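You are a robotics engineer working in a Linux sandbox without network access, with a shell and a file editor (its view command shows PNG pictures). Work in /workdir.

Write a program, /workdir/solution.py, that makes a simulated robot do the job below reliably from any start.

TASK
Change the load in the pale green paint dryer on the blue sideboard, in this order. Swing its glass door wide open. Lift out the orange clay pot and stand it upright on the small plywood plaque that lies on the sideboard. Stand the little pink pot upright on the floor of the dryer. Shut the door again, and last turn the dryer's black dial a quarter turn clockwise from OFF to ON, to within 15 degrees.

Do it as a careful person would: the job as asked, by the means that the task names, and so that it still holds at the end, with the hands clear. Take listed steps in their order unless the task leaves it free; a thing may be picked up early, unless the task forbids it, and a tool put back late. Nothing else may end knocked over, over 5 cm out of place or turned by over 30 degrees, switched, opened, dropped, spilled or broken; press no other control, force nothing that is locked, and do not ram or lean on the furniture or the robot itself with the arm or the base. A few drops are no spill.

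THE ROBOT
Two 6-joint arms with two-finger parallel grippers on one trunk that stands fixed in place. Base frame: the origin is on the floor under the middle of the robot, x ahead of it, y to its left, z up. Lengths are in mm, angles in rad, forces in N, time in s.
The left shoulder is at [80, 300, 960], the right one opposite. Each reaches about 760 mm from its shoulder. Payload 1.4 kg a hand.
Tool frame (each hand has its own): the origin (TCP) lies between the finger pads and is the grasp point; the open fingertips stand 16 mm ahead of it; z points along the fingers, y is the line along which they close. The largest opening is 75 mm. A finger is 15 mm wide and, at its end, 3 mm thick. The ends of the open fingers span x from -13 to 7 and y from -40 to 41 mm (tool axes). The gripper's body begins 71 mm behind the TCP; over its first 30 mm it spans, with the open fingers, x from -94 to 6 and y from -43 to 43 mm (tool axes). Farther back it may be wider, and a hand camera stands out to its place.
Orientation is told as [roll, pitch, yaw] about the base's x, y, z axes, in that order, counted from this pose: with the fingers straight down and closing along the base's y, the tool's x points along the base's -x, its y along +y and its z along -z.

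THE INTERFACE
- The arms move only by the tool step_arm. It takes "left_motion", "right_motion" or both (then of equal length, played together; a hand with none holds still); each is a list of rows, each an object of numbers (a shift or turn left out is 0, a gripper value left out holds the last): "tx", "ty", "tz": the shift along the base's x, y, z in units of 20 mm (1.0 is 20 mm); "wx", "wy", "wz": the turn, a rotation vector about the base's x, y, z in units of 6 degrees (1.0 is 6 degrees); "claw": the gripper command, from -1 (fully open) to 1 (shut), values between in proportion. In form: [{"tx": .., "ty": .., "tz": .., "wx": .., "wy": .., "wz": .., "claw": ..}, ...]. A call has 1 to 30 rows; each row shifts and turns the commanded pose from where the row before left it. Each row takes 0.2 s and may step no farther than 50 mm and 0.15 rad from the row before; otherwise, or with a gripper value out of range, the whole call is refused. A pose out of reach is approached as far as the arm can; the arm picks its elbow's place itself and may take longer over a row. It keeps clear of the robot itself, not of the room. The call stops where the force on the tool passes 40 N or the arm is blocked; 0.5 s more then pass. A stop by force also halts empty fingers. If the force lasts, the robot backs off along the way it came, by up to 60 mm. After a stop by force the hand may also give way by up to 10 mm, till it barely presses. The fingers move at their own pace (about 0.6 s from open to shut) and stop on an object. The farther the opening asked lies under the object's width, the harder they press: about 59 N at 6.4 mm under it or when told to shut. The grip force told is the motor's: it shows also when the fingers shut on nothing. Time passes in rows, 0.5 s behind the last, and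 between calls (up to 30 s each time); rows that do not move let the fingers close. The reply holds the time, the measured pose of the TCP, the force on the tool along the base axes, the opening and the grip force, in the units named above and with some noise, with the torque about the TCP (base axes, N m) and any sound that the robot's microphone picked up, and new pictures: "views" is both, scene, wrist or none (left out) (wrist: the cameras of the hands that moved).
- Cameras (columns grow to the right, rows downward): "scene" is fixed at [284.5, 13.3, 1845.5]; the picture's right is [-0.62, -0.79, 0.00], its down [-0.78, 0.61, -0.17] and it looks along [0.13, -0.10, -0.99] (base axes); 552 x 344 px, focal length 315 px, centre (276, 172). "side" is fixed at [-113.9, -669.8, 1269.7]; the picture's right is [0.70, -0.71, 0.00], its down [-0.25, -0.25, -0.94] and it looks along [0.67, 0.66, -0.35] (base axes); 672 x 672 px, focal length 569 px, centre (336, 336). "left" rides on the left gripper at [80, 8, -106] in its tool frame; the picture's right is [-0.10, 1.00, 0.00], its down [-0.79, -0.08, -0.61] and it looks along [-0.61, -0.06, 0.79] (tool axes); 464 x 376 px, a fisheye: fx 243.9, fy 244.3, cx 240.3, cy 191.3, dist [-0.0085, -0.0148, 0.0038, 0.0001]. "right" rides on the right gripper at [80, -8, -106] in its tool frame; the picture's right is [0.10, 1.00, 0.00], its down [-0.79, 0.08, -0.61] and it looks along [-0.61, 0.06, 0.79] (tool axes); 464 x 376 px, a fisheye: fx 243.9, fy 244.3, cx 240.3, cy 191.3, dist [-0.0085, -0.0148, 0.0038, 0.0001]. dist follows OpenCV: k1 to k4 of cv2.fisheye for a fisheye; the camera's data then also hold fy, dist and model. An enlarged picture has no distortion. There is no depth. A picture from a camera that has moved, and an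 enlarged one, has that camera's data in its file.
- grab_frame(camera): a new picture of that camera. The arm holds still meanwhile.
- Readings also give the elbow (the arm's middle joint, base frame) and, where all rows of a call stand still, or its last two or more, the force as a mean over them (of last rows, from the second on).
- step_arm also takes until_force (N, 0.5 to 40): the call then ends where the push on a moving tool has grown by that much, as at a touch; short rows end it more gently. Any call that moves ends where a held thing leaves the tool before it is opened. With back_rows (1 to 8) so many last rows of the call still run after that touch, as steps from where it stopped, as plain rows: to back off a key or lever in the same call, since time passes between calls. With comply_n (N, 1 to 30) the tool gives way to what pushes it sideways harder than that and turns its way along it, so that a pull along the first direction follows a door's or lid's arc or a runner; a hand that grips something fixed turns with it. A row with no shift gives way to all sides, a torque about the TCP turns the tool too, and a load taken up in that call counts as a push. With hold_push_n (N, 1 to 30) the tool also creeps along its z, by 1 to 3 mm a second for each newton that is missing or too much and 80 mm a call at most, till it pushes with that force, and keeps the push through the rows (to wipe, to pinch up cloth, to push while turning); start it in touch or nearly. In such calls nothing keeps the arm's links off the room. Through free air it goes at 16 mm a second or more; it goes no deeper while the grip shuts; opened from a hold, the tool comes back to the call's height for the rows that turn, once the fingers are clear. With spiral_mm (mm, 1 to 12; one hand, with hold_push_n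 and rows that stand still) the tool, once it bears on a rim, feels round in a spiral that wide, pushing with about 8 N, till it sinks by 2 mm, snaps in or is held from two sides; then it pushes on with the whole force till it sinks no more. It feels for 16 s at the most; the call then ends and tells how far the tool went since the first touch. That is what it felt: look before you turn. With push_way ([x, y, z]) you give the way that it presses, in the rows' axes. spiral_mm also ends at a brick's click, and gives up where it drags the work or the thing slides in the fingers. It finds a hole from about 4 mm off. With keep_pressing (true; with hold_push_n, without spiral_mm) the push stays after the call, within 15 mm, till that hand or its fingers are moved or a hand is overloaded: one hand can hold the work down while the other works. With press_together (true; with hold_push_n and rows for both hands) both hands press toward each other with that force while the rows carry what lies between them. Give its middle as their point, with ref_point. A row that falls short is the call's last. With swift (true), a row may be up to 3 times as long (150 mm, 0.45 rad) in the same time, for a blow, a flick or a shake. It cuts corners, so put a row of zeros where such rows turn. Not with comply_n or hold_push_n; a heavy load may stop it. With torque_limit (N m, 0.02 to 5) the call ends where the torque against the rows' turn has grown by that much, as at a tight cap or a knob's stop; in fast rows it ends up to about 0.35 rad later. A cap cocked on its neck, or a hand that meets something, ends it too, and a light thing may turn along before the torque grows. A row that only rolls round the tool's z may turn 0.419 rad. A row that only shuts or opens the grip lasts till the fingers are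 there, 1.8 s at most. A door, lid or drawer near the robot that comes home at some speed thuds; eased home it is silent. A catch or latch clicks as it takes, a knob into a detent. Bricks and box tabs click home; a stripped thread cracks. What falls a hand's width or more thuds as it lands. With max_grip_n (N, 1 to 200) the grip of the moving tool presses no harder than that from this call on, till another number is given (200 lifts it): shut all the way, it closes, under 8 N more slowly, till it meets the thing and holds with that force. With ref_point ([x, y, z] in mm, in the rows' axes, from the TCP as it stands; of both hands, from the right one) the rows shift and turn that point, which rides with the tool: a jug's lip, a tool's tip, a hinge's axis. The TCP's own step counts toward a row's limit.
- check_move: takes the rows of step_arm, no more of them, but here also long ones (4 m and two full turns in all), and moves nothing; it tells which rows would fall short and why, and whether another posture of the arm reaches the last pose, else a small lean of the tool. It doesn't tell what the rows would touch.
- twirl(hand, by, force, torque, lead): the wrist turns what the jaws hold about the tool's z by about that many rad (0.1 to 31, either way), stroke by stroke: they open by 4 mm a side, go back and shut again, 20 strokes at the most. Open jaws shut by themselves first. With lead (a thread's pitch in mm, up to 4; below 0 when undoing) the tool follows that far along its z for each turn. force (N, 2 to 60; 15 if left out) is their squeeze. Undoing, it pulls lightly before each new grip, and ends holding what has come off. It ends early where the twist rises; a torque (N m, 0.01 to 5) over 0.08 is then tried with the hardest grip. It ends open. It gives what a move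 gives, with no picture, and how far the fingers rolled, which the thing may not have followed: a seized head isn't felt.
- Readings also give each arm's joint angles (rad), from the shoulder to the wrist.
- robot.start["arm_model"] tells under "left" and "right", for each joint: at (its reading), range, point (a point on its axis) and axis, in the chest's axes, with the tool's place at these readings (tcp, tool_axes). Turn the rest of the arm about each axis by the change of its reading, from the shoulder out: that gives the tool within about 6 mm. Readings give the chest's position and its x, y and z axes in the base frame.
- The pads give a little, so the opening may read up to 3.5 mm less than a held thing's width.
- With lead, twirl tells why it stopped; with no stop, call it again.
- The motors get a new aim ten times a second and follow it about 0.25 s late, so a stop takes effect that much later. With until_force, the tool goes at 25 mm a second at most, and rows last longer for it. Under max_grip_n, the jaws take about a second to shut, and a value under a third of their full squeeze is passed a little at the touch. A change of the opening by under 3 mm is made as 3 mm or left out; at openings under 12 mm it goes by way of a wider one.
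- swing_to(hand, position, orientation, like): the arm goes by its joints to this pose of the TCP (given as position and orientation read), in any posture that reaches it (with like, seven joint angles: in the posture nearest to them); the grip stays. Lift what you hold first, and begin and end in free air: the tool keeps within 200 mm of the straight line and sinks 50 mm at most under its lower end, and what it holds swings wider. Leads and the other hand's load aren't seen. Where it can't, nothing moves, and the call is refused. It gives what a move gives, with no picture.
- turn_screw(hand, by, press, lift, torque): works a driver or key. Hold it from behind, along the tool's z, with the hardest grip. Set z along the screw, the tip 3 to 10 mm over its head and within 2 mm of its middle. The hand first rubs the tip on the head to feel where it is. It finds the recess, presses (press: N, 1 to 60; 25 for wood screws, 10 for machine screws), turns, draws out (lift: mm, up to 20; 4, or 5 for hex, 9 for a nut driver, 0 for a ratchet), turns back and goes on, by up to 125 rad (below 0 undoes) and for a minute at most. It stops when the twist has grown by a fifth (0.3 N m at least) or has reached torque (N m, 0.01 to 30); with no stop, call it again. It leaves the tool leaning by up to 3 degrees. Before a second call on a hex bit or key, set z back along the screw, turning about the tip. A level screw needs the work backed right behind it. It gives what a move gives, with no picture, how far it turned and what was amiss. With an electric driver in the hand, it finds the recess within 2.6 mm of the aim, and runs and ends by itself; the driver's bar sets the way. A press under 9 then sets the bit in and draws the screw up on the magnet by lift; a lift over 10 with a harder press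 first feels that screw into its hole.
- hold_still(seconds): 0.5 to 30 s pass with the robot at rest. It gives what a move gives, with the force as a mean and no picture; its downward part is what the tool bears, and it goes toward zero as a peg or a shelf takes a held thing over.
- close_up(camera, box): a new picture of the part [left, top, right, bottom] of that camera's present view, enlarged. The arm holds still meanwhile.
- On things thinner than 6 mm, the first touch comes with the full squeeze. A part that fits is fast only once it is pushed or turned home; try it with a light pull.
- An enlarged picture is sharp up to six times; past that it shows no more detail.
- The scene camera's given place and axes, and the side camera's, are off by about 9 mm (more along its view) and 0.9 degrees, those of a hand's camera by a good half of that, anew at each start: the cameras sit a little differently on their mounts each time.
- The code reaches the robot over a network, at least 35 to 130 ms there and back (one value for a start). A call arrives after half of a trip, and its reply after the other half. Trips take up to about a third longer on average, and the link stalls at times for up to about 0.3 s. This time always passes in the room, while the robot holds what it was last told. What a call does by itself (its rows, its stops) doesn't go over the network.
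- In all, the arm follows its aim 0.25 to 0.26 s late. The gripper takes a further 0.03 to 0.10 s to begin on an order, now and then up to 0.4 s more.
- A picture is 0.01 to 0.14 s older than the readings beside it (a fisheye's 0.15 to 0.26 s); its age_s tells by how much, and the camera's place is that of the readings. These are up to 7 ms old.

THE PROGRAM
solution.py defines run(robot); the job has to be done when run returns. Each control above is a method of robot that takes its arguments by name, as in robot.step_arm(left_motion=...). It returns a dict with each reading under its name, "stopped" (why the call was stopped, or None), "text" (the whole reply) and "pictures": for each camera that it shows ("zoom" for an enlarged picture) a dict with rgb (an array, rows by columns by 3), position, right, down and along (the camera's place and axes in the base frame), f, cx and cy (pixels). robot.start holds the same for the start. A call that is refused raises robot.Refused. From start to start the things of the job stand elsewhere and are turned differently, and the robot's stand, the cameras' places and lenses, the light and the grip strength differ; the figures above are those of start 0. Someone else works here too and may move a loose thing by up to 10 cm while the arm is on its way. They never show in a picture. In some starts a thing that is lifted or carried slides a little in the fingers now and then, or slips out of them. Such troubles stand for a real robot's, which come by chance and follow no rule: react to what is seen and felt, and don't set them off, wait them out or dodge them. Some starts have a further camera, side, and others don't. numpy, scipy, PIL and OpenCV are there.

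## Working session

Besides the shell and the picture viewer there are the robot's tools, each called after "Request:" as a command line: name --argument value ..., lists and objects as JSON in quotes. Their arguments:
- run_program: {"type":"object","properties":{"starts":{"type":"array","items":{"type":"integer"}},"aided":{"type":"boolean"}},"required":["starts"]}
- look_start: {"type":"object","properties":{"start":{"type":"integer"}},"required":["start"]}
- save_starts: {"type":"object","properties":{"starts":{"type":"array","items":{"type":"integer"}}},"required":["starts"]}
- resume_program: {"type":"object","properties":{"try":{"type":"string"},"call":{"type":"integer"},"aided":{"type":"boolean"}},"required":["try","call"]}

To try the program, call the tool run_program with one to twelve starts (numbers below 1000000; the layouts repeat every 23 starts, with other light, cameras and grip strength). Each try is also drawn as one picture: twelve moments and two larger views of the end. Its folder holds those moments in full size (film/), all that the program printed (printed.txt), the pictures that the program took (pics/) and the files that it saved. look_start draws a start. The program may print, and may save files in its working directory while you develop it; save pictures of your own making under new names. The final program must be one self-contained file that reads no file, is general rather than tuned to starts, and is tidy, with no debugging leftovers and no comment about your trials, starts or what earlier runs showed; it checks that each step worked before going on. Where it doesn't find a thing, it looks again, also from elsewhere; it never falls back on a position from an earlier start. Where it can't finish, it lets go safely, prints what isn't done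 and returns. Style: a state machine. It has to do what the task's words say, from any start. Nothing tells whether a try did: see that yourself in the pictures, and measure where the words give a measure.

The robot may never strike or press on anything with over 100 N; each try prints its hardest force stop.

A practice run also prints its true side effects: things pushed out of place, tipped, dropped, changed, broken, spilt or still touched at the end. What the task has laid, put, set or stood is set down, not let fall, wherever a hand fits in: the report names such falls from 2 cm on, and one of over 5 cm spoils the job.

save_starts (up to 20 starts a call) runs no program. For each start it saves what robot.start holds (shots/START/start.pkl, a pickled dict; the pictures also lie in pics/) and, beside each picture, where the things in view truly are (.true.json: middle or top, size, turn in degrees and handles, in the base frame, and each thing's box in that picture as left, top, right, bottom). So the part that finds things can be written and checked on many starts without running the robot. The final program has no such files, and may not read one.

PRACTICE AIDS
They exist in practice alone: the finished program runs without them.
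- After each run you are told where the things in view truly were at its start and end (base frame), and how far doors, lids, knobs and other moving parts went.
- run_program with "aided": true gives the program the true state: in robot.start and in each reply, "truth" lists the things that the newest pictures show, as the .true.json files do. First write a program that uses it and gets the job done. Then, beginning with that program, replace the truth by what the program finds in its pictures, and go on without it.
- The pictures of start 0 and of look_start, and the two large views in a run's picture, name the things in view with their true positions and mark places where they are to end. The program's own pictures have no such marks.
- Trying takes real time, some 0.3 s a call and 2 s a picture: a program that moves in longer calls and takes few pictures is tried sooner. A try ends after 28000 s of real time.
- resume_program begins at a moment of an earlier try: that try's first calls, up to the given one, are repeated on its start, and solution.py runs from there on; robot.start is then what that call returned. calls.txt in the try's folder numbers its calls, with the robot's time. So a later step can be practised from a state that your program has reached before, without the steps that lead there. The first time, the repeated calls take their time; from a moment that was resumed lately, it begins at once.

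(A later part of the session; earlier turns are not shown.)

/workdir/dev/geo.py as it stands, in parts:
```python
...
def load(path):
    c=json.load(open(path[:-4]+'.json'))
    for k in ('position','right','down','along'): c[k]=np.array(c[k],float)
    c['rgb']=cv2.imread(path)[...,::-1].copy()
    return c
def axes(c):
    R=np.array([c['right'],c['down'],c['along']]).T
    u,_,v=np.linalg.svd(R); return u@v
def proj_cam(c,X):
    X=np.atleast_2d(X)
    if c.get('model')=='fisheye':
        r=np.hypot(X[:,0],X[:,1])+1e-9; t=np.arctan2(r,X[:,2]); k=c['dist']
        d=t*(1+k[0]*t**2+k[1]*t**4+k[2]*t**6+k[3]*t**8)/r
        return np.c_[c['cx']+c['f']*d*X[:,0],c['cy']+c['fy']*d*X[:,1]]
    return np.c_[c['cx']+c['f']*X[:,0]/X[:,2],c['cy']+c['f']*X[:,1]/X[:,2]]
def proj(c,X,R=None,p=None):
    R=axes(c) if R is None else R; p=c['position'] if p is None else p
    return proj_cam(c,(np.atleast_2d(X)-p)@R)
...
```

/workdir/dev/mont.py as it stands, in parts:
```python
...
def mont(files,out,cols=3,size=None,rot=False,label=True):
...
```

```bash
cd /workdir; head -32 runs/005_start0/printed.txt | cut -c1-170; grep -n left runs/005_start2/printed.txt | head -9 | cut -c1-170; python3 - <<'E'
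import pickle
o=pickle.load(open('/workdir/runs/005_start0/out.pkl','rb'))
seen=set()
for k,h,r in o:
    for key in r:
        if key not in seen: seen.add(key); print(repr(key))
E
```

```text
left [ 330  380 1000] err [ 0.2 -0.5 -0.3] [ 0.1  0.4 -0. ] [-0.379, -0.405, 0.0, 2.169, 0.721, 1.333, -0.298] [2.2, 0.6, 1.8] None 74.9
right [ 330 -380 1000] err [0.3 0.1 1.5] [ 0.1  0.4 -0.1] [-0.384, -0.401, 0.0, 2.159, 0.73, 1.33, -0.298] [2.6, -0.2, 2.2] None 74.9
right [ 350 -250  960] err [-0.5  0.   5.2] [-0.1 -0.5 -0.2] [0.066, -0.433, 0.0, 2.374, 0.442, 1.316, -0.267] [0.1, -0.2, 2.2] None 74.9
right [ 350 -250  960] err [-1.5  0.   3.3] [ 0.  -0.2 -0.2] [0.066, -0.433, 0.0, 2.381, 0.44, 1.316, -0.265] [0.6, 0.2, 1.9] None 38.0
right [ 350 -250  960] err [-1.5  0.1  2.9] [-0.  -0.1 -0.2] [0.066, -0.431, 0.0, 2.381, 0.44, 1.316, -0.265] [-0.9, -0.9, 0.6] None 8.0
right [ 350 -250  960] err [-1.4  0.6  1.7] [-0.1 -0.1 -0.2] [0.068, -0.428, 0.0, 2.381, 0.436, 1.316, -0.265] [-0.9, -0.3, 0.3] None 74.9
right [ 426.   -7. 1011.] err [-2.6 -0.9  0.4] [ 0.4 -0.1  0.3] [0.845, 0.223, 0.0, 1.676, 0.433, 2.101, 0.164] [-2.5, -3.5, -0.9] None 74.9
right [ 508. -238.  913.] err [-2.9 -2.1  0.2] [-0.1  0.4 -0.4] [-0.005, 0.232, 0.0, 2.073, -0.009, 1.121, -0.255] [-3.5, 0.6, -0.1] None 74.9
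right [ 470. -280. 1031.] err [-0.4  2.6  0.7] [ 0.6 -0.2  0.2] [-0.026, 0.215, 0.0, 1.436, 0.963, 1.285, -0.326] [-4.9, 1.1, -1.9] None 74.9
right [ 525. -301.  961.] err [-1.9  0.1  0.3] [-0.2  0.2 -0.2] [-0.185, 0.38, 0.0, 1.581, 0.691, 0.822, -1.129] [-4.6, 1.8, -1.7] None 74.9
right [ 544.  -41. 1031.] err [-0.8  0.9  3. ] [ 0.5 -0.7  0.4] [0.532, 0.656, 0.0, 0.859, 0.958, 1.881, 0.796] [0.4, -0.7, 0.7] None 74.9
right [ 402. -293.  923.] err [ 0.1 -0.9 -0.5] [ 0.1  0.6 -0.3] [-0.18, -0.234, 0.0, 2.573, -0.126, 1.042, -0.475] [2.9, -0.9, 0.7] None 74.9
right [532. -28. 946.] err [-0.2 -1.1  5.6] [ 0.8 -0.2  0.6] [0.609, 0.808, 0.0, 0.871, 0.979, 2.037, 0.756] [-5.8, -5.6, -1.9] None 74.9
right [417. -60. 974.] err [ 1.3 -1.6 -4.1] [-0.4  0.4 -0.4] [0.674, 0.269, 0.0, 1.623, 0.712, 1.913, 0.457] [3.8, 3.5, 1.4] None 74.9
right [ 532. -242.  908.] err [-3.6  0.2  0.3] [-0.2  0.7 -0.4] [-0.07, 0.325, 0.0, 2.098, -0.215, 0.85, -0.628] [-3.4, 0.7, 1.5] None 74.9
right [ 510. -159. 1026.] err [-2.1 -0.5  2.3] [ 0.3 -0.4  0.3] [0.244, 0.412, 0.0, 1.204, 0.941, 1.442, 0.157] [-5.2, -1.9, -2.9] None 74.9
right [516.  -7. 904.] err [-1.8 -1.4  2.4] [0.5 0.4 0.3] [0.833, 0.73, 0.0, 1.545, -0.016, 2.618, 0.194] [-0.9, -1.8, 0.6] None 74.9
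right [ 436. -128.  949.] err [ 1.1 -1.6  0.8] [ 0.  -0.1 -0.2] [0.424, -0.079, 0.0, 2.445, -0.367, 1.6, 0.129] [2.9, 2.0, -0.6] None 74.9
right [ 426. -205.  913.] err [-3.4 -0.7 -1.2] [ 0.2  0.1 -0.2] [0.251, -0.091, 0.0, 2.431, -0.089, 1.473, -0.358] [-2.2, 0.5, -1.1] None 74.9
right [ 427. -245.  907.] err [-1.7  0.1  0.4] [-0.2 -0.2 -0.4] [-0.11, -0.023, 0.0, 2.487, -0.176, 0.78, -0.86] [-3.0, 2.5, 0.9] None 74.9
right [ 450. -290.  958.] err [-1.6  1.2  1.2] [ 0.4 -0.6  0.5] [-0.188, 0.056, 0.0, 2.018, 0.449, 0.876, -0.735] [-2.5, 1.0, -2.1] None 74.9
right [ 542. -247.  904.] err [-1.3 -2.7  1.7] [-0.6 -0.1 -0.1] [-0.166, 0.538, 0.0, 1.754, 0.176, 0.543, -0.654] [-4.6, 1.1, 0.6] None 74.9
right [ 436. -234.  960.] err [ 2.6  1.1 -0. ] [ 0.3 -0.5  0.3] [-0.017, 0.016, 0.0, 2.053, 0.386, 1.04, -0.29] [2.9, 0.0, 0.6] None 74.9
right [ 534. -157.  918.] err [-4.7  0.3  0.1] [0.1 0.4 0.1] [0.154, 0.33, 0.0, 2.042, -0.239, 1.126, -0.028] [-3.9, -1.8, 0.7] None 74.9
right [ 446.  -50. 1020.] err [-3.8  0.6  0.3] [ 0.6 -0.1  0.5] [0.696, 0.311, 0.0, 1.414, 0.808, 2.033, 0.564] [-2.0, -3.0, -1.8] None 74.9
right [ 440.   10. 1017.] err [ 0.2 -2.   3.9] [ 0.3 -0.6  0.1] [0.738, 0.703, 0.0, 0.728, 1.316, 1.916, 0.749] [-4.7, -6.1, -3.6] None 74.9
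right [ 330 -380 1000] err [-0.3 -0.5 -0.6] [-0.2  0.4 -0.4] [-0.382, -0.405, 0.0, 2.171, 0.721, 1.337, -0.298] [2.3, 0.0, 2.3] None 74.9
left [350 250 960] err [ 0.7 -1.3  1.7] [ 0.1 -0.3  0.1] [0.072, -0.424, 0.0, 2.381, 0.428, 1.319, -0.264] [0.0, 1.0, 0.9] None 74.9
left [350 250 960] err [ 0.7 -1.1  1.5] [ 0.  -0.4  0.2] [0.072, -0.424, 0.0, 2.382, 0.426, 1.318, -0.264] [0.4, 0.3, 2.7] None 38.0
left [350 250 960] err [-0.2 -1.5 -0.7] [ 0.1 -0.3  0.2] [0.072, -0.424, 0.0, 2.389, 0.421, 1.318, -0.264] [-0.7, 0.3, -0.5] None 8.0
left [350 250 960] err [-0.2 -2.1 -0.7] [ 0.1 -0.1 -0.1] [0.075, -0.424, 0.0, 2.389, 0.421, 1.319, -0.264] [0.3, -0.1, 1.1] None 74.9
left [411. 144. 971.] err [-2.5  0.3 -1.7] [ 0.3  0.4 -0.1] [0.349, -0.192, 0.0, 2.321, 0.047, 1.367, -0.155] [-3.0, 0.8, -2.0] None 74.9
1:left [ 330  380 1000] err [-0.9 -0.5  1.4] [-0.2  0.4  0.4] [-0.384, -0.407, 0.0, 2.162, 0.73, 1.333, -0.293] [1.8, -0.7, 1.9] None 75.1
28:left [350 250 960] err [0.5 0.6 3.6] [-0.  -0.3  0.4] [0.065, -0.428, 0.0, 2.375, 0.436, 1.318, -0.264] [0.6, 1.4, 2.2] None 75.1
29:left [350 250 960] err [0.4 0.2 3.5] [ 0.  -0.4  0.2] [0.066, -0.426, 0.0, 2.375, 0.436, 1.318, -0.265] [-0.1, 1.3, 1.7] None 38.1
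30:left [350 250 960] err [ 0.1 -1.1  2.4] [ 0.2 -0.1  0.2] [0.073, -0.422, 0.0, 2.375, 0.436, 1.321, -0.262] [-0.8, 1.4, 1.0] None 8.2
31:left [350 250 960] err [ 0.  -0.8  2. ] [ 0.2 -0.1  0.3] [0.072, -0.424, 0.0, 2.379, 0.435, 1.321, -0.264] [1.3, 0.1, 1.0] None 75.1
32:left [453.  47. 920.] err [-0.6  1.1  2.6] [-0.4  0.  -0.3] [0.853, 0.41, 0.0, 1.941, -0.056, 2.546, 0.325] [-1.2, 3.0, 0.4] None 75.1
33:left [449. 343. 944.] err [-2.7  0.3  0.1] [ 0.2 -0.1  0.4] [-0.382, 0.009, 0.0, 2.272, 0.021, 0.771, -0.522] [-3.1, -2.6, -0.3] None 75.1
34:left [533.  32. 979.] err [-0.2  9.6  5.9] [-1.5 -2.  -1.5] [0.599, 1.028, 0.0, 0.307, 1.368, 2.037, 0.599] [-4.2, 3.0, 0.3] None 75.1
35:left [508.  66. 996.] err [ -3.1   9.4 -12. ] [ 0.1  0.8 -1. ] [0.557, 0.611, 0.0, 1.065, 0.962, 1.864, 0.098] [8.9, -6.3, 3.3] None 75.1
'stopped'
'text'
'time_s'
'left_position'
'left_orientation'
'left_contact_force'
'left_wrist_torque'
'left_grip_width'
'left_grasp_force'
'left_joint angles'
'left_elbow'
'right_position'
'right_orientation'
'right_contact_force'
'right_wrist_torque'
'right_grip_width'
'right_grasp_force'
'right_joint angles'
'right_elbow'
'chest position'
'chest axes'
'truth'
'pictures'
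'arm_model'
'left_mean force'
'right_mean force'
"right joints allow a turn about the tool's z of"
'1.77 times; it has an f, cx and cy of its own'
'1.18 times; it has an f, cx and cy of its own'
"left joints allow a turn about the tool's z of"
'left hand out of reach, approached as far as the arm can'
```

```bash
cd /workdir; python3 - <<'E'
import sys; sys.path.insert(0,'/workdir/dev')
from geo import *; from mont import mont
ims=[]
for s in (0,2):
  o=pickle.load(open(f'/workdir/runs/005_start{s}/out.pkl','rb'))
  z=[(h,r) for k,h,r in o if k=='zoom']
  for i in (0,1,10,11): ims.append(z[i][1]['pictures']['zoom']['rgb'][...,::-1])
mont(ims,'/workdir/dev/a.png',4)
ims=[cv2.imread(f'/workdir/shots/{s}/pics/000_{h}.png') for s in range(3,13) for h in ('left','right')]
mont(ims,'/workdir/dev/b.png',5,350)
E
```

```text
(no output)
```

View /workdir/dev/a.png

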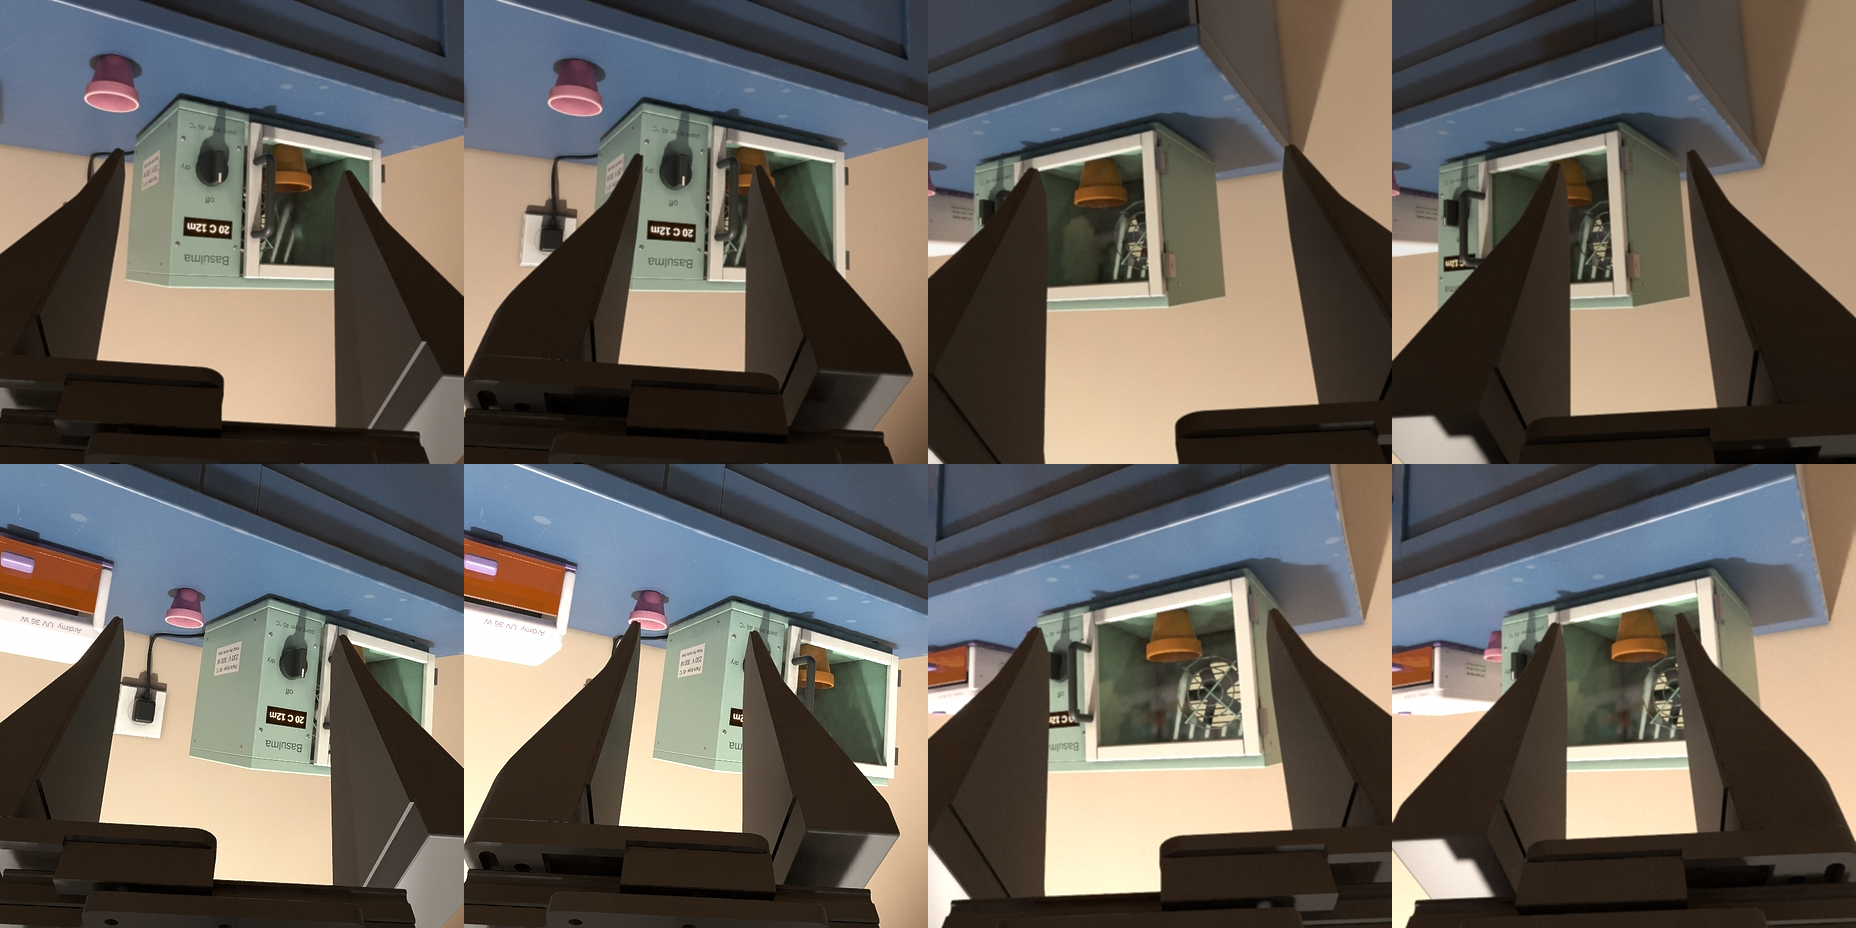

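View /workdir/dev/b.png

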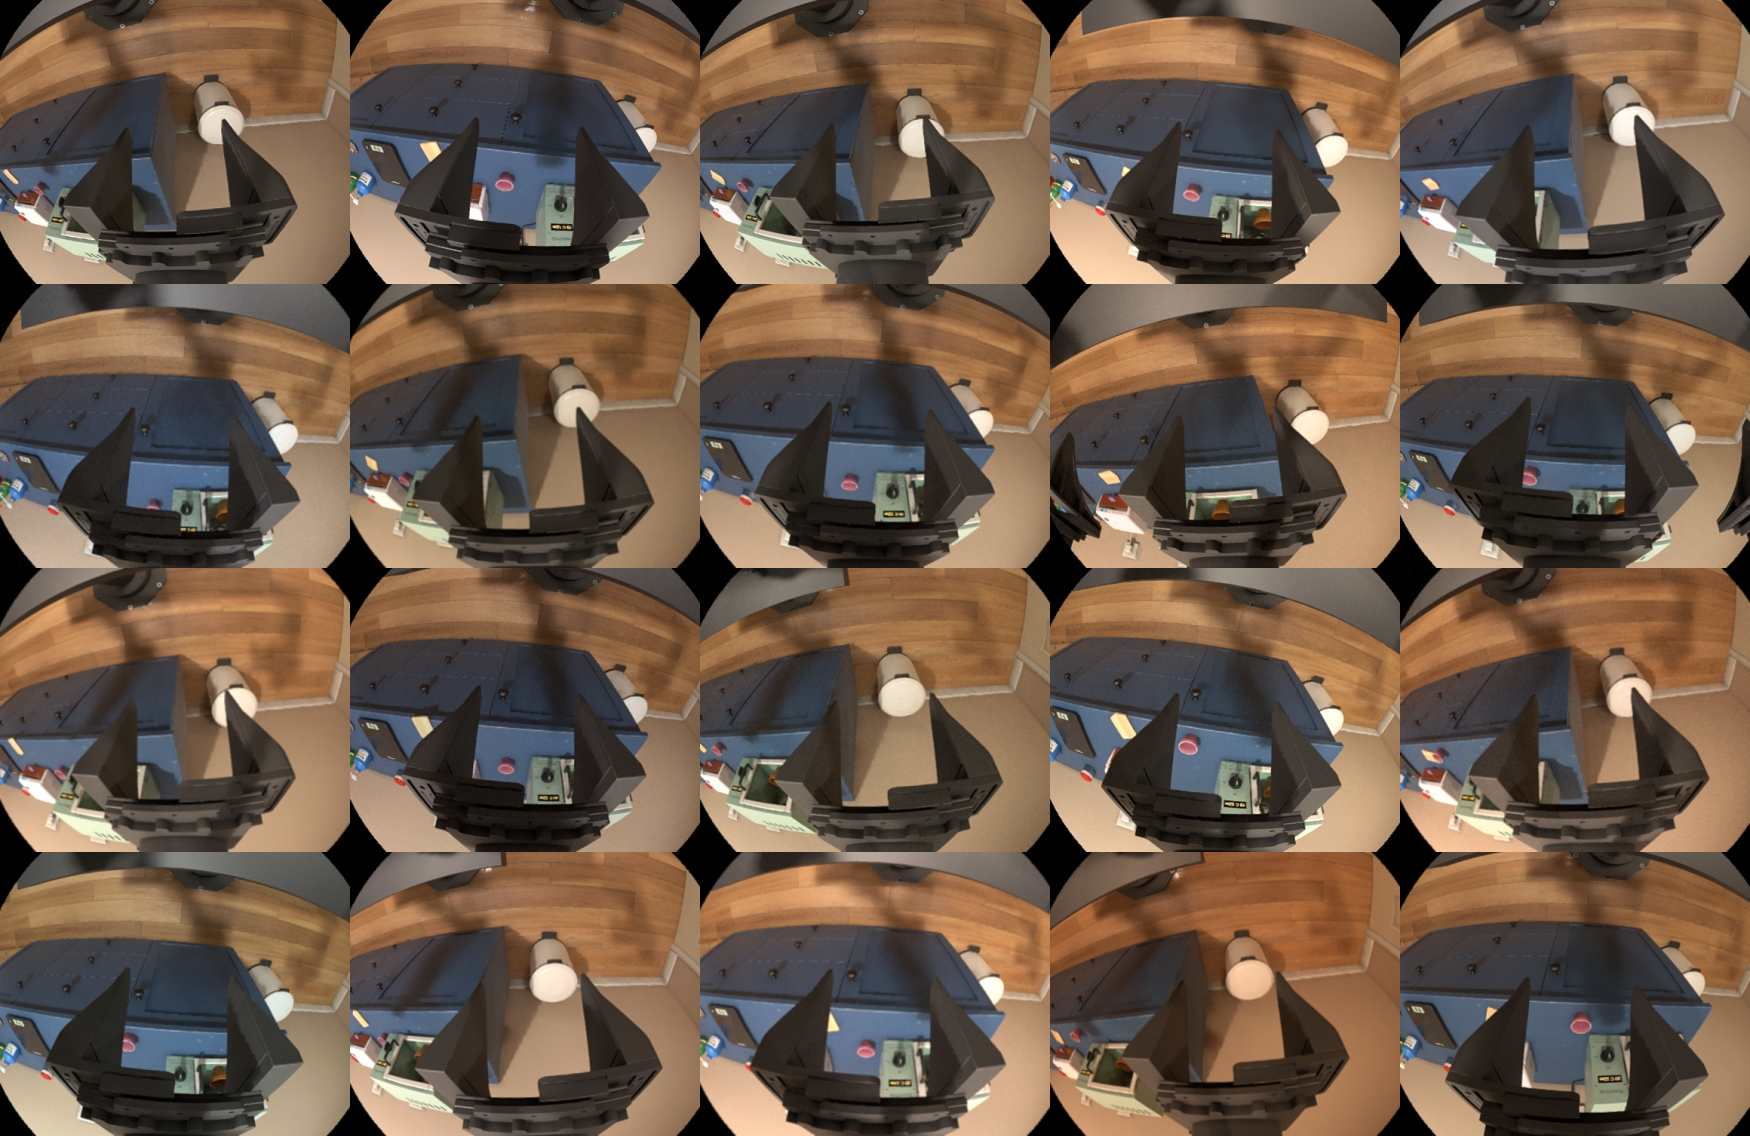

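```bash
cd /workdir; cat > dev/fit.py <<'E'
from geo import *
from scipy import ndimage as ndi
R0=np.diag([-1.,1,-1])
def tool(r,h): return Rot.from_euler('xyz',r[h+'_orientation']).as_matrix()@R0, np.array(r[h+'_position'])
LUM=np.array([.33,.34,.33]); GRN=np.array([-.7,1.4,-.7])
PAR=dict(top=202,bot=8,yr=-170,yl=112,dep=172,dy0=-159,dy1=-101,dz0=132,dz1=152,fx=-13,bx=-3,oy0=-88,oy1=111,oz0=22,oz1=190,iy0=-73,iy1=97,iz0=36,iz1=176,dr=18)
def seg(a,b,inward,w,name,step=6,trim=3):
    a,b=np.array(a,float),np.array(b,float); L=np.linalg.norm(b-a); return (a,b,np.array(inward,float),np.array(w,float),name,trim)
def box_outline(lo,hi,eye,w,name):
    out=[]; lo=np.array(lo,float); hi=np.array(hi,float); c=(lo+hi)/2
    for k in range(3):
        i,j=(k+1)%3,(k+2)%3
        for si in (0,1):
            for sj in (0,1):
                vi=eye[i]>hi[i] if si else eye[i]<lo[i]; vj=eye[j]>hi[j] if sj else eye[j]<lo[j]
                if vi!=vj:
                    a=lo.copy(); a[i]=(lo,hi)[si][i]; a[j]=(lo,hi)[sj][j]; b=a.copy(); b[k]=hi[k]
                    n=np.zeros(3); n[i]=1-2*si; n[j]=1-2*sj
                    out.append(seg(a,b,n,w,f'{name}{k}{si}{sj}'))
    return out
def dryer(eye,P=PAR):
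    g=type('o',(),P)
    S=box_outline([0,g.yr,g.bot],[g.dep,g.yl,g.top],eye,GRN,'box')
    S=[s for s in S if s[4] not in('box210','box201x') ]
    S=[s for s in S if not(s[0][0]==0 and s[1][0]==0 and s[0][1]==g.yl)]
    S+=[seg([0,g.dy0,g.dz0],[0,g.dy1,g.dz0],[0,0,-1],LUM,'d0'),seg([0,g.dy0,g.dz1],[0,g.dy1,g.dz1],[0,0,1],LUM,'d1'),
        seg([0,g.dy0,g.dz0],[0,g.dy0,g.dz1],[0,-1,0],GRN,'d2'),seg([0,g.dy1,g.dz0],[0,g.dy1,g.dz1],[0,1,0],GRN,'d3')]
    W=np.array([1.,-.3,0])
    for nm,ax,v,lo,hi,sg in [('oy0',1,g.oy0,g.oz0,g.oz1,1),('iy0',1,g.iy0,g.iz0,g.iz1,-1),('iy1',1,g.iy1,g.iz0,g.iz1,1),('oz0',2,g.oz0,g.oy0,g.oy1,1),('oz1',2,g.oz1,g.oy0,g.oy1,-1),('iz0',2,g.iz0,g.iy0,g.iy1,-1),('iz1',2,g.iz1,g.iy0,g.iy1,1)]:
        side=(eye[ax]-v)*sg<0
        if side and nm[0]=='o' : continue
        x=g.bx if side and nm=='iz0' else g.fx
        if side and nm!='iz0' and abs(eye[ax]-v)/abs(eye[0])>.15 : continue
        a=np.array([x,0.,0]); b=a.copy(); a[ax]=b[ax]=v; a[3-ax]=lo; b[3-ax]=hi; n=np.zeros(3); n[ax]=sg
        S.append(seg(a,b,n,W,nm))
    n=16
    for k in range(n):
        t0,t1=2*np.pi*k/n,2*np.pi*(k+1)/n; m=(t0+t1)/2; u=np.array([0,np.cos(m),np.sin(m)]); v=np.array([0,-u[2],u[1]])
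        c=np.array([0,-130,80])+g.dr*u
        if (eye-c)@u<0 or u[2]<-.3: continue
        S.append(seg(c-3*v,c+3*v,u,LUM,'dial',trim=2.9))
    return S
def sample(S,counts=None,step=6):
    P=[];T=[];N=[];W=[];I=[];C=[]
    for k,(a,b,n,w,name,trim) in enumerate(S):
        L=np.linalg.norm(b-a); m=counts[k] if counts else max(1,int((L-2*trim)/step)); C.append(m)
        t=(trim+(np.arange(m)+.5)/m*(L-2*trim))/L
        P.append(a+t[:,None]*(b-a)); T+= [(b-a)/L]*m; N+=[n]*m; W+=[w]*m; I+=[k]*m
    return np.vstack(P),np.array(T),np.array(N),np.array(W),np.array(I),C
def normals(c,R,p,P,T,N):
    uv=proj(c,P,R,p); t=proj(c,P+T,R,p)-uv; n=np.c_[-t[:,1],t[:,0]]; n/=np.linalg.norm(n,axis=1)[:,None]+1e-9
    s=np.sign(((proj(c,P+N,R,p)-uv)*n).sum(1)); return uv,n*s[:,None]
def look(img,uv):
    m=(uv-.5).astype(np.float32); return cv2.remap(img,m[...,0],m[...,1],cv2.INTER_LINEAR,borderMode=cv2.BORDER_REPLICATE)
def search(img,free,uv,n,W,rng,thr=3.):
    o=np.arange(-rng-1,rng+1.01,.5); q=uv[:,None]+o[None,:,None]*n[:,None]
    prof=(look(img,q)*W[:,None]).sum(2); d=(prof[:,4:]-prof[:,:-4])/2; o=o[2:-2]
    k=np.argmax(np.minimum(d,d.max(1,keepdims=True)*.999+1e3)*np.exp(-.5*(o/rng)**2),1); r=np.arange(len(k))
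    for _ in range(2):
        k=np.clip(k,1,len(o)-2); k=k+np.argmax(np.c_[d[r,k-1],d[r,k],d[r,k+1]],1)-1
    ok=(k>0)&(k<len(o)-1); k=np.clip(k,1,len(o)-2)
    a,b,cc=d[r,k-1],d[r,k],d[r,k+1]; off=o[k]+.5*np.clip(.5*(a-cc)/np.minimum(a-2*b+cc,-1e-6),-.5,.5)
    hit=uv+off[:,None]*n
    ok&=(b>thr)&(look(free,hit[:,None])[:,0]>.99)
    return hit,ok,b
def move(R,p,x): return Rot.from_rotvec(x[:3]).as_matrix()@R,p+x[3:]
def free_mask(c,Rt,pt,w):
    H,Wd=c['rgb'].shape[:2]; m=np.zeros((H,Wd),np.uint8)
    for s in (-1,1):
        F=np.array([[7,0,16],[7,4,16],[-13,0,16],[-94,0,-60],[7,28,-60],[7,0,-70],[7,28,-75]],float); F[:,1]=s*(F[:,1]+w/2)
        cv2.fillConvexPoly(m,cv2.convexHull(proj(c,F@Rt.T+pt).astype(np.int32)),1)
    B=np.array([[8,y,-62] for y in np.linspace(-65,65,9)]+[[8,70,-130],[8,-70,-130]],float)
    cv2.fillPoly(m,[proj(c,B@Rt.T+pt).astype(np.int32)],1)
    m=cv2.dilate(m,np.ones((25,25),np.uint8))
    yy,xx=np.mgrid[:H,:Wd]
    if c.get('model')=='fisheye': m[np.hypot(xx-c['cx'],yy-c['cy'])>235]=1
    m[:3]=m[-3:]=1; m[:,:3]=m[:,-3:]=1
    return (1-m).astype(np.float32)
def refine(c,img,free,R,p,ranges,P_=PAR):
    for rng in ranges:
        S=dryer(p,P_); P,T,N,W,I,C=sample(S)
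        uv,n=normals(c,R,p,P,T,N); vis=look(free,uv[:,None])[:,0]>.99
        hit,ok,b=search(img,free,uv,n,W,rng); ok&=vis
        x=np.zeros(6); J=np.array([((proj(c,P,*move(R,p,e*d))-uv)*n).sum(1)/d for e,d in zip(np.eye(6),[1e-3]*3+[.3]*3)]).T
        e=((hit-uv)*n).sum(1); sc=max(.4,rng/4)
        for it in range(8):
            r=e-J@x; w=ok/(1+(r/(sc*(3 if it<2 else 1)))**2)**2
            x=np.linalg.solve(J.T@(J*w[:,None])+np.diag([1/.05**2]*3+[1/12**2]*3)*sc**2,J.T@(w*e))
        R,p=move(R,p,x)
    r=e-J@x; inl=ok&(abs(r)<1)
    return R,p,dict(n=inl.sum(),vis=vis.sum(),hit=hit,nrm=n,ok=ok,inl=inl,I=I,S=S,C=C,r=r,uv=uv,visible=vis,cov=np.linalg.inv(J.T@(J*w[:,None])+1e-9*np.eye(6)))
def coarse(c,img,free,R,p):
    S=dryer(p); P,T,N,W,I,C=sample(S,step=10); uv,n=normals(c,R,p,P,T,N)
    b=cv2.GaussianBlur(img,(0,0),2)
    g=np.radians(np.arange(-8,8.1,.8)); rot=np.array(np.meshgrid(g,g,np.radians([-5,-2.5,0,2.5,5]))).reshape(3,-1).T
    M=Rot.from_rotvec(rot).as_matrix()
    X=np.einsum('ni,kij->knj',(P-p)@R,M); q=proj_cam(c,X.reshape(-1,3)).reshape(len(M),-1,2)
    d=((look(b,q+2.5*n)-look(b,q-2.5*n))*W).sum(2); sc=(np.tanh(d/15)*look(free,q)).sum(1)
    out=[]
    for k in np.argsort(-sc):
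        if all(np.linalg.norm((rot[k]-rot[j])[:2])>.03 for j in out): out.append(k)
        if len(out)==4: break
    return [R@M[k] for k in out]
def locate(c,free,R,p,P_=PAR):
    img=c['rgb'].astype(np.float32)
    res=[refine(c,img,free,Rk,p,(10,8,6,5,4,3,2,2),P_) for Rk in coarse(c,img,free,R,p)]
    return max(res,key=lambda r:r[2]['n'])
def draw(c,f,s=2):
    im=cv2.resize(c['rgb'],None,fx=s,fy=s,interpolation=cv2.INTER_CUBIC)[...,::-1].copy()
    for u,v,i in zip(f['uv'],f['visible'],f['inl']):
        if v: cv2.circle(im,tuple(((u*s-.5)*16).astype(int)),16,(0,255,0) if i else (0,0,255),-1,cv2.LINE_AA,4)
    return im
E
cat > dev/t1.py <<'E'
from fit import *; from mont import mont
import time
allr=[];ims=[]
for s in (0,1,2):
    o=pickle.load(open(f'/workdir/runs/005_start{s}/out.pkl','rb')); O=o[0][1]
    for k,h,r in o[1:]:
        c=r['pictures']['zoom' if k=='zoom' else h]; Rt,pt=tool(r,h)
        free=free_mask(c,Rt,pt,r[h+'_grip_width']); R,p,f=locate(c,free,axes(c),c['position']-O)
        dr=np.degrees(Rot.from_matrix(R@axes(c).T).as_rotvec())
        if s==0: print(s,k,h,f['n'],f['vis'],dr.round(1),(p+O-c['position']).round(1),np.sqrt(np.diag(f['cov']))[3:].round(1))
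        allr.append(dict(s=s,k=k,h=h,r=r,c=c,R=R,p=p,f=f,O=O,free=free))
        if k=='view' and len(allr)%14==0: ims.append(draw(c,f,1.5)[::-1,::-1])
pickle.dump(allr,open('/workdir/dev/allr.pkl','wb'))
mont(ims[:9],'/workdir/dev/a.png',3)
E
cd dev; time python3 t1.py
```

```text
0 view right 147 196 [ 1.2  2.7 -2.8] [-5.4 12.2  8.3] [3.6 4.7 6.6]Traceback (most recent call last):
  File "/workdir/dev/t1.py", line 7, in <module>
    c=r['pictures']['zoom' if k=='zoom' else h]; Rt,pt=tool(r,h)
                                                       ~~~~^^^^^
  File "/workdir/dev/fit.py", line 4, in tool
    def tool(r,h): return Rot.from_euler('xyz',r[h+'_orientation']).as_matrix()@R0, np.array(r[h+'_position'])
                                               ~^^^^^^^^^^^^^^^^^^
KeyError: 'right_orientation'

real	0m0.706s
user	0m0.628s
sys	0m0.171s
```

View /workdir/dev/a.png

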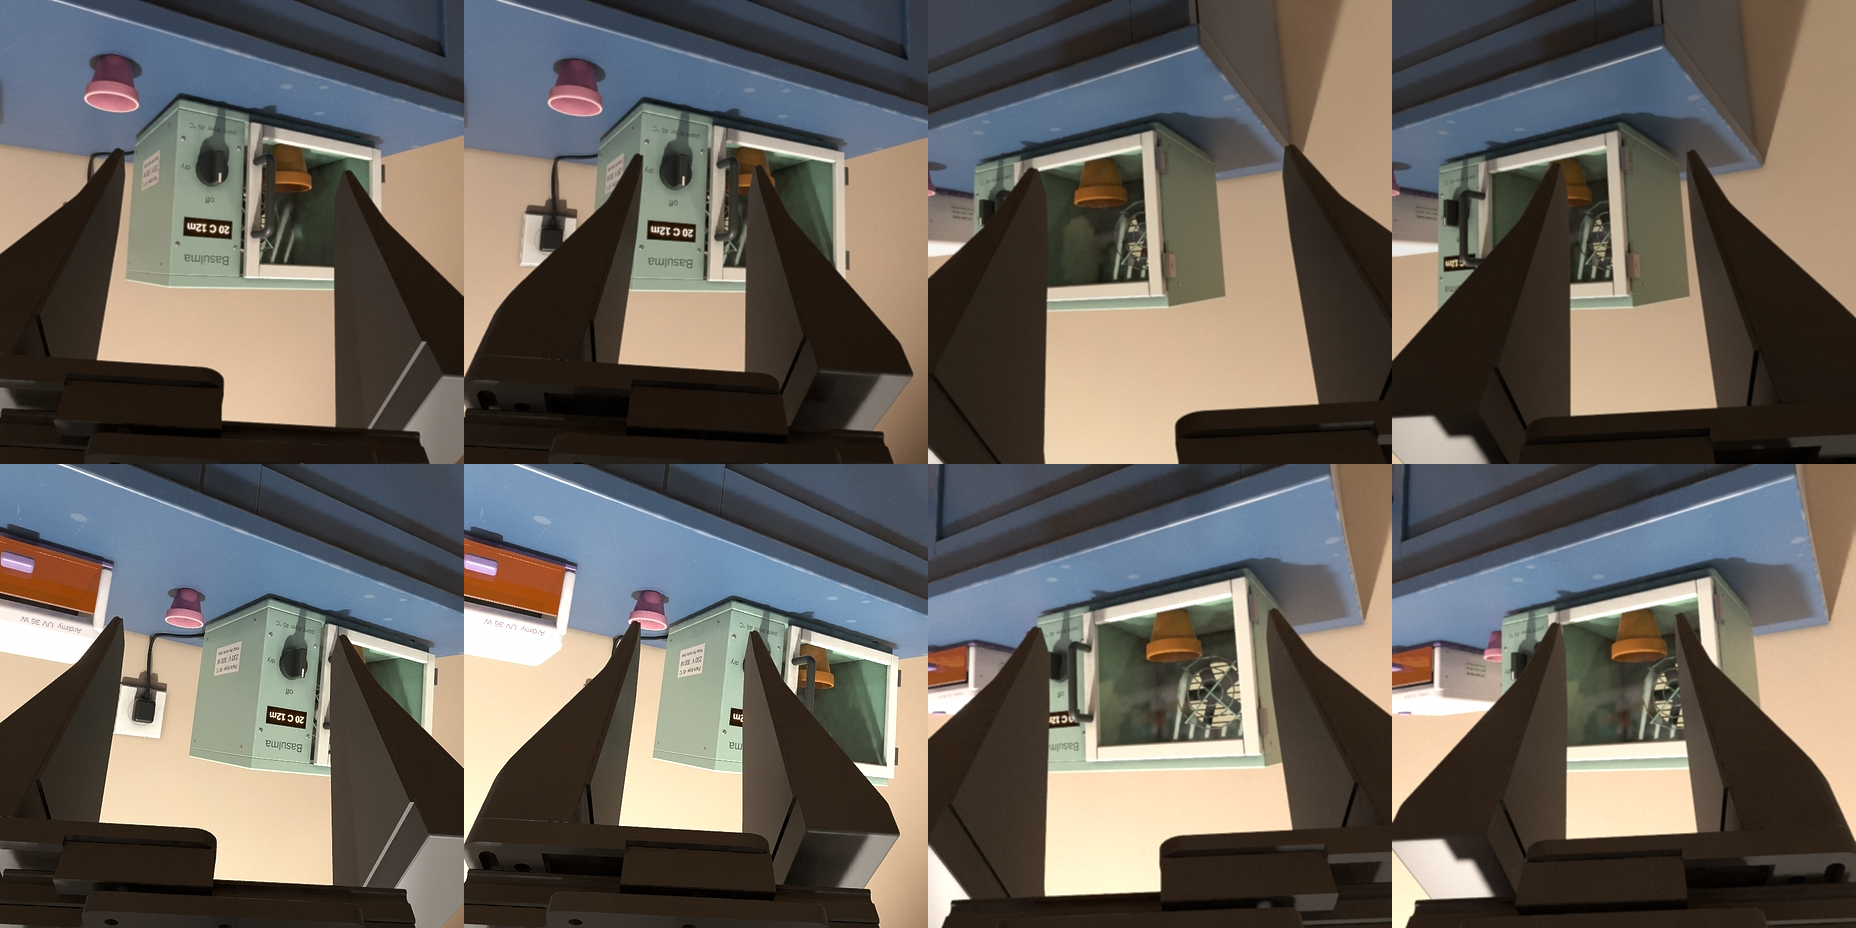

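```bash
cd /workdir/dev; python3 - <<'E'
s=open('t1.py').read()
s=s.replace("c=r['pictures']['zoom' if k=='zoom' else h]; Rt,pt=tool(r,h)","c=r['pictures']['zoom' if k=='zoom' else h]\n        if k=='zoom': r=last\n        last=r; Rt,pt=tool(r,h)")
open('t1.py','w').write(s)
E
time python3 t1.py
```

```text
0 view right 147 196 [ 1.2  2.7 -2.8] [-5.4 12.2  8.3] [3.6 4.7 6.6]
0 zoom right 175 250 [ 1.5  1.7 -2.3] [-5.9  7.6 -1.5] [1.2 2.3 1.9]
0 view right 91 130 [ 1.8  4.  -0.8] [ 6.6 -6.2 14.8] [10.4 15.4 13.3]
0 zoom right 114 187 [ 1.8  4.7 -1.2] [ 5.5  0.6 19.2] [3.4 3.3 5.4]
0 view right 95 134 [ 2.2  3.1 -0.1] [ 10.3 -11.2   4.7] [35.7 22.8 18.3]
0 zoom right 104 151 [ 2.   2.3 -1.1] [ 2.5 -3.5  0.7] [15.1 10.8  9. ]
0 view right 142 194 [ 1.2  1.9 -2.5] [-5.1 11.7  1.6] [3.2 5.1 6.1]
0 zoom right 176 250 [ 1.4  1.8 -2.2] [-5.3  8.1  0.2] [1.2 2.1 2. ]
0 view right 245 310 [ 0.5  1.4 -1. ] [-0.9 -6.6 -4. ] [0.6 2.  1.2]
0 zoom right 245 315 [ 0.5  1.5 -0.9] [-0.8 -7.4 -3.3] [0.4 1.4 1. ]
0 view right 114 193 [ 3.3 -0.7  3.4] [  8.6 -20.5 -18.6] [2.3 3.5 3.2]
0 zoom right 137 199 [ 1.8  2.5 -1.2] [-5.5 -2.1  1.1] [1.1 2.2 1.5]
0 view right 142 192 [ 1.5  2.4 -1.5] [-1.6  0.   6.6] [1.7 3.2 2.1]
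0 zoom right 142 199 [ 1.8  2.6 -1. ] [ 0.9 -3.9  6.1] [1.4 2.6 1.7]
0 view right 215 286 [ 1.9  3.6 -1.3] [-2.2  6.8  1.7] [2.6 1.8 2. ]
0 zoom right 220 288 [ 1.8  3.4 -1. ] [-0.8 -2.2  1. ] [1.6 1.1 1.4]
0 view right 155 253 [ 1.1  1.2 -1. ] [-3.1 -4.3 -1.6] [0.5 1.3 0.7]
0 zoom right 139 265 [ 1.   1.3 -1. ] [-3.1 -4.  -2. ] [0.4 0.9 0.5]
0 view right 157 228 [ 1.8  2.2 -3.5] [-15.9  20.8   1.7] [3.2 5.8 3.8]
0 zoom right 163 234 [ 2.   2.4 -3.3] [-16.3  18.3   2.3] [2.5 4.4 3. ]
0 view right 90 155 [ 0.8  3.4 -0.8] [ 7.2 -9.4  7.1] [4.6 3.1 5. ]
0 view right 121 161 [ 0.3  1.6 -2.1] [0.  0.  0.6] [10.6  3.8 13.9]
0 view right 156 225 [ 2.   3.4 -0.9] [-8.2  0.4 -0.1] [2.1 1.9 2. ]
0 view right 127 227 [ 0.8  2.7 -2. ] [-1.1  0.8  8. ] [1.1 1.6 1.5]
0 view right 143 193 [ 0.7  1.1 -0.4] [ 0.7 -5.8 -3.2] [0.9 1.9 2.5]
0 view right 160 221 [ 0.8  4.4 -1.6] [-4.6  2.6 11.7] [1.4 2.4 7.2]
0 view right 129 178 [ 1.6  1.8 -2.1] [-8.4  6.6 -2.5] [2.7 3.7 5.7]
0 view right 146 214 [ 1.9  3.6 -2.1] [-14.7   4.    3.2] [2.2 2.3 3.8]
0 view right 186 247 [ 1.9  4.  -1.6] [-3.5  8.8  9.5] [3.2 2.6 3.5]
0 view right 135 226 [ 1.6  4.5 -1.3] [-9.8 -3.3  6. ] [2.1 1.8 2.2]
0 view right 163 219 [ 1.   3.  -2.9] [-7.1 10.3  7.4] [2.5 3.5 4.5]
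0 view right 131 190 [ 1.3  3.3 -1.8] [-8.5  0.2  2.8] [1.1 2.2 2.8]
0 view right 171 228 [ 0.5  1.4 -1.3] [-0.3 -2.5 -1.3] [0.8 2.4 1.6]
0 view right 132 169 [-0.   1.3 -1.8] [ 3.3 -3.1 -0.6] [1.  6.6 1.4]
0 view left 121 204 [0.5 2.8 2.1] [12.4 -7.5  0.6] [1.9 2.8 3.8]
0 zoom left 181 252 [0.5 2.4 2.2] [11.5 -9.2 -2.2] [0.7 1.2 1.6]
0 view left 99 158 [0.2 2.2 1.1] [16.4 -1.8 -4.7] [3.2 1.9 6.3]
0 zoom left 147 217 [0.2 2.1 1.3] [14.  -3.5 -5.8] [1.2 0.8 2.3]
0 view left 123 177 [1.3 2.9 4. ] [ -4.9 -26.2   9.9] [6.9 5.4 6.9]
0 zoom left 142 220 [1.1 2.7 3.5] [ -3.3 -21.9   6.5] [1.9 2.4 2.7]
0 view left 125 206 [0.6 2.5 2.2] [12.6 -9.3 -0.3] [2.  3.1 4.8]
0 zoom left 176 248 [0.6 2.4 2.1] [11.4 -8.6 -1.6] [0.7 1.3 1.6]
0 view left 179 296 [0.5 4.  1.6] [13.1 -2.7  6.8] [2.1 1.5 4.2]
0 zoom left 203 302 [0.8 3.1 2.1] [ 9.9 -6.2  1.9] [1.1 1.1 2.4]
0 view left 142 178 [1.5 2.3 2.1] [21.2 -4.5  6. ] [2.9 5.1 5.5]
0 zoom left 163 209 [1.4 0.5 1.8] [16.7 -1.5 -5.5] [1.6 3.9 3.7]
0 view left 185 256 [ 0.3  1.8 -0.3] [14.8 10.7 -1.1] [0.7 1.2 2.9]
0 zoom left 186 260 [ 0.3  1.5 -0.4] [15.1 10.6 -2.8] [0.6 0.8 1.6]
0 view left 174 324 [0.7 2.1 1.5] [11.8 -0.1  2.6] [1.5 2.  5.8]
0 zoom left 187 331 [0.7 4.2 1.3] [10.5  0.5 14.3] [0.8 1.2 3.4]
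0 view left 84 133 [2.9 2.9 1.8] [  7.8  -5.5 -14.7] [2.2 4.8 1.5]
0 zoom left 84 139 [3.5 3.3 2.3] [  6.6  -9.5 -16.8] [1.  3.8 0.9]
0 view left 187 299 [0.1 1.9 0.7] [14.9  1.5 -0.8] [1.2 1.3 1. ]
0 zoom left 203 304 [0.7 2.4 1.6] [ 8.  -2.3  2.3] [0.7 0.7 1.5]
0 view left 91 127 [1.3 3.5 1.5] [17.   2.5 14.6] [ 1.7  6.6 10.7]
0 view left 164 244 [0.6 3.1 1.9] [  8.3 -11.   -0.2] [1.3 1.3 1.8]
0 view left 165 218 [1.1 1.4 1.6] [15.7 -2.8 -3.3] [2.  3.9 6.4]
0 view left 174 235 [1.5 2.  1.7] [19.7  4.5  4.2] [1.6 2.  2.7]
0 view left 160 239 [1.  2.6 2. ] [ 8.6 -6.3 -3. ] [0.9 0.9 0.7]
0 view left 173 223 [0.7 1.  1.2] [13.5  0.3 -5.1] [1.1 1.9 2.2]
0 view left 171 319 [-0.5  3.6  1.2] [ 9.9 -7.7  6.3] [2.  0.9 2.7]
0 view left 164 225 [1.6 1.8 2.6] [19.1 -7.  -0.8] [1.4 1.7 2. ]
0 view left 144 199 [0.9 2.7 1.4] [15.  -1.1  4.4] [2.  4.5 6. ]
0 view left 143 193 [1.3 1.8 1.9] [12.6 -4.1 -4.2] [3.  4.8 1.5]
0 view left 145 282 [0.7 2.7 1.8] [ -0.1 -12.4  -3.8] [1.9 1.4 2.3]
0 view left 116 246 [-0.4  2.1  1.4] [ 8.2 -3.3 -1.8] [1.4 0.7 1.1]
0 view left 153 206 [1.3 0.6 0.7] [18.4  8.8  1.2] [1.6 4.9 7.9]
0 view left 104 175 [0.5 6.  1.5] [ 2.9 -0.7 18.6] [1.8 2.  3.2]
real	0m27.355s
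user	0m26.000s
sys	0m2.589s
```

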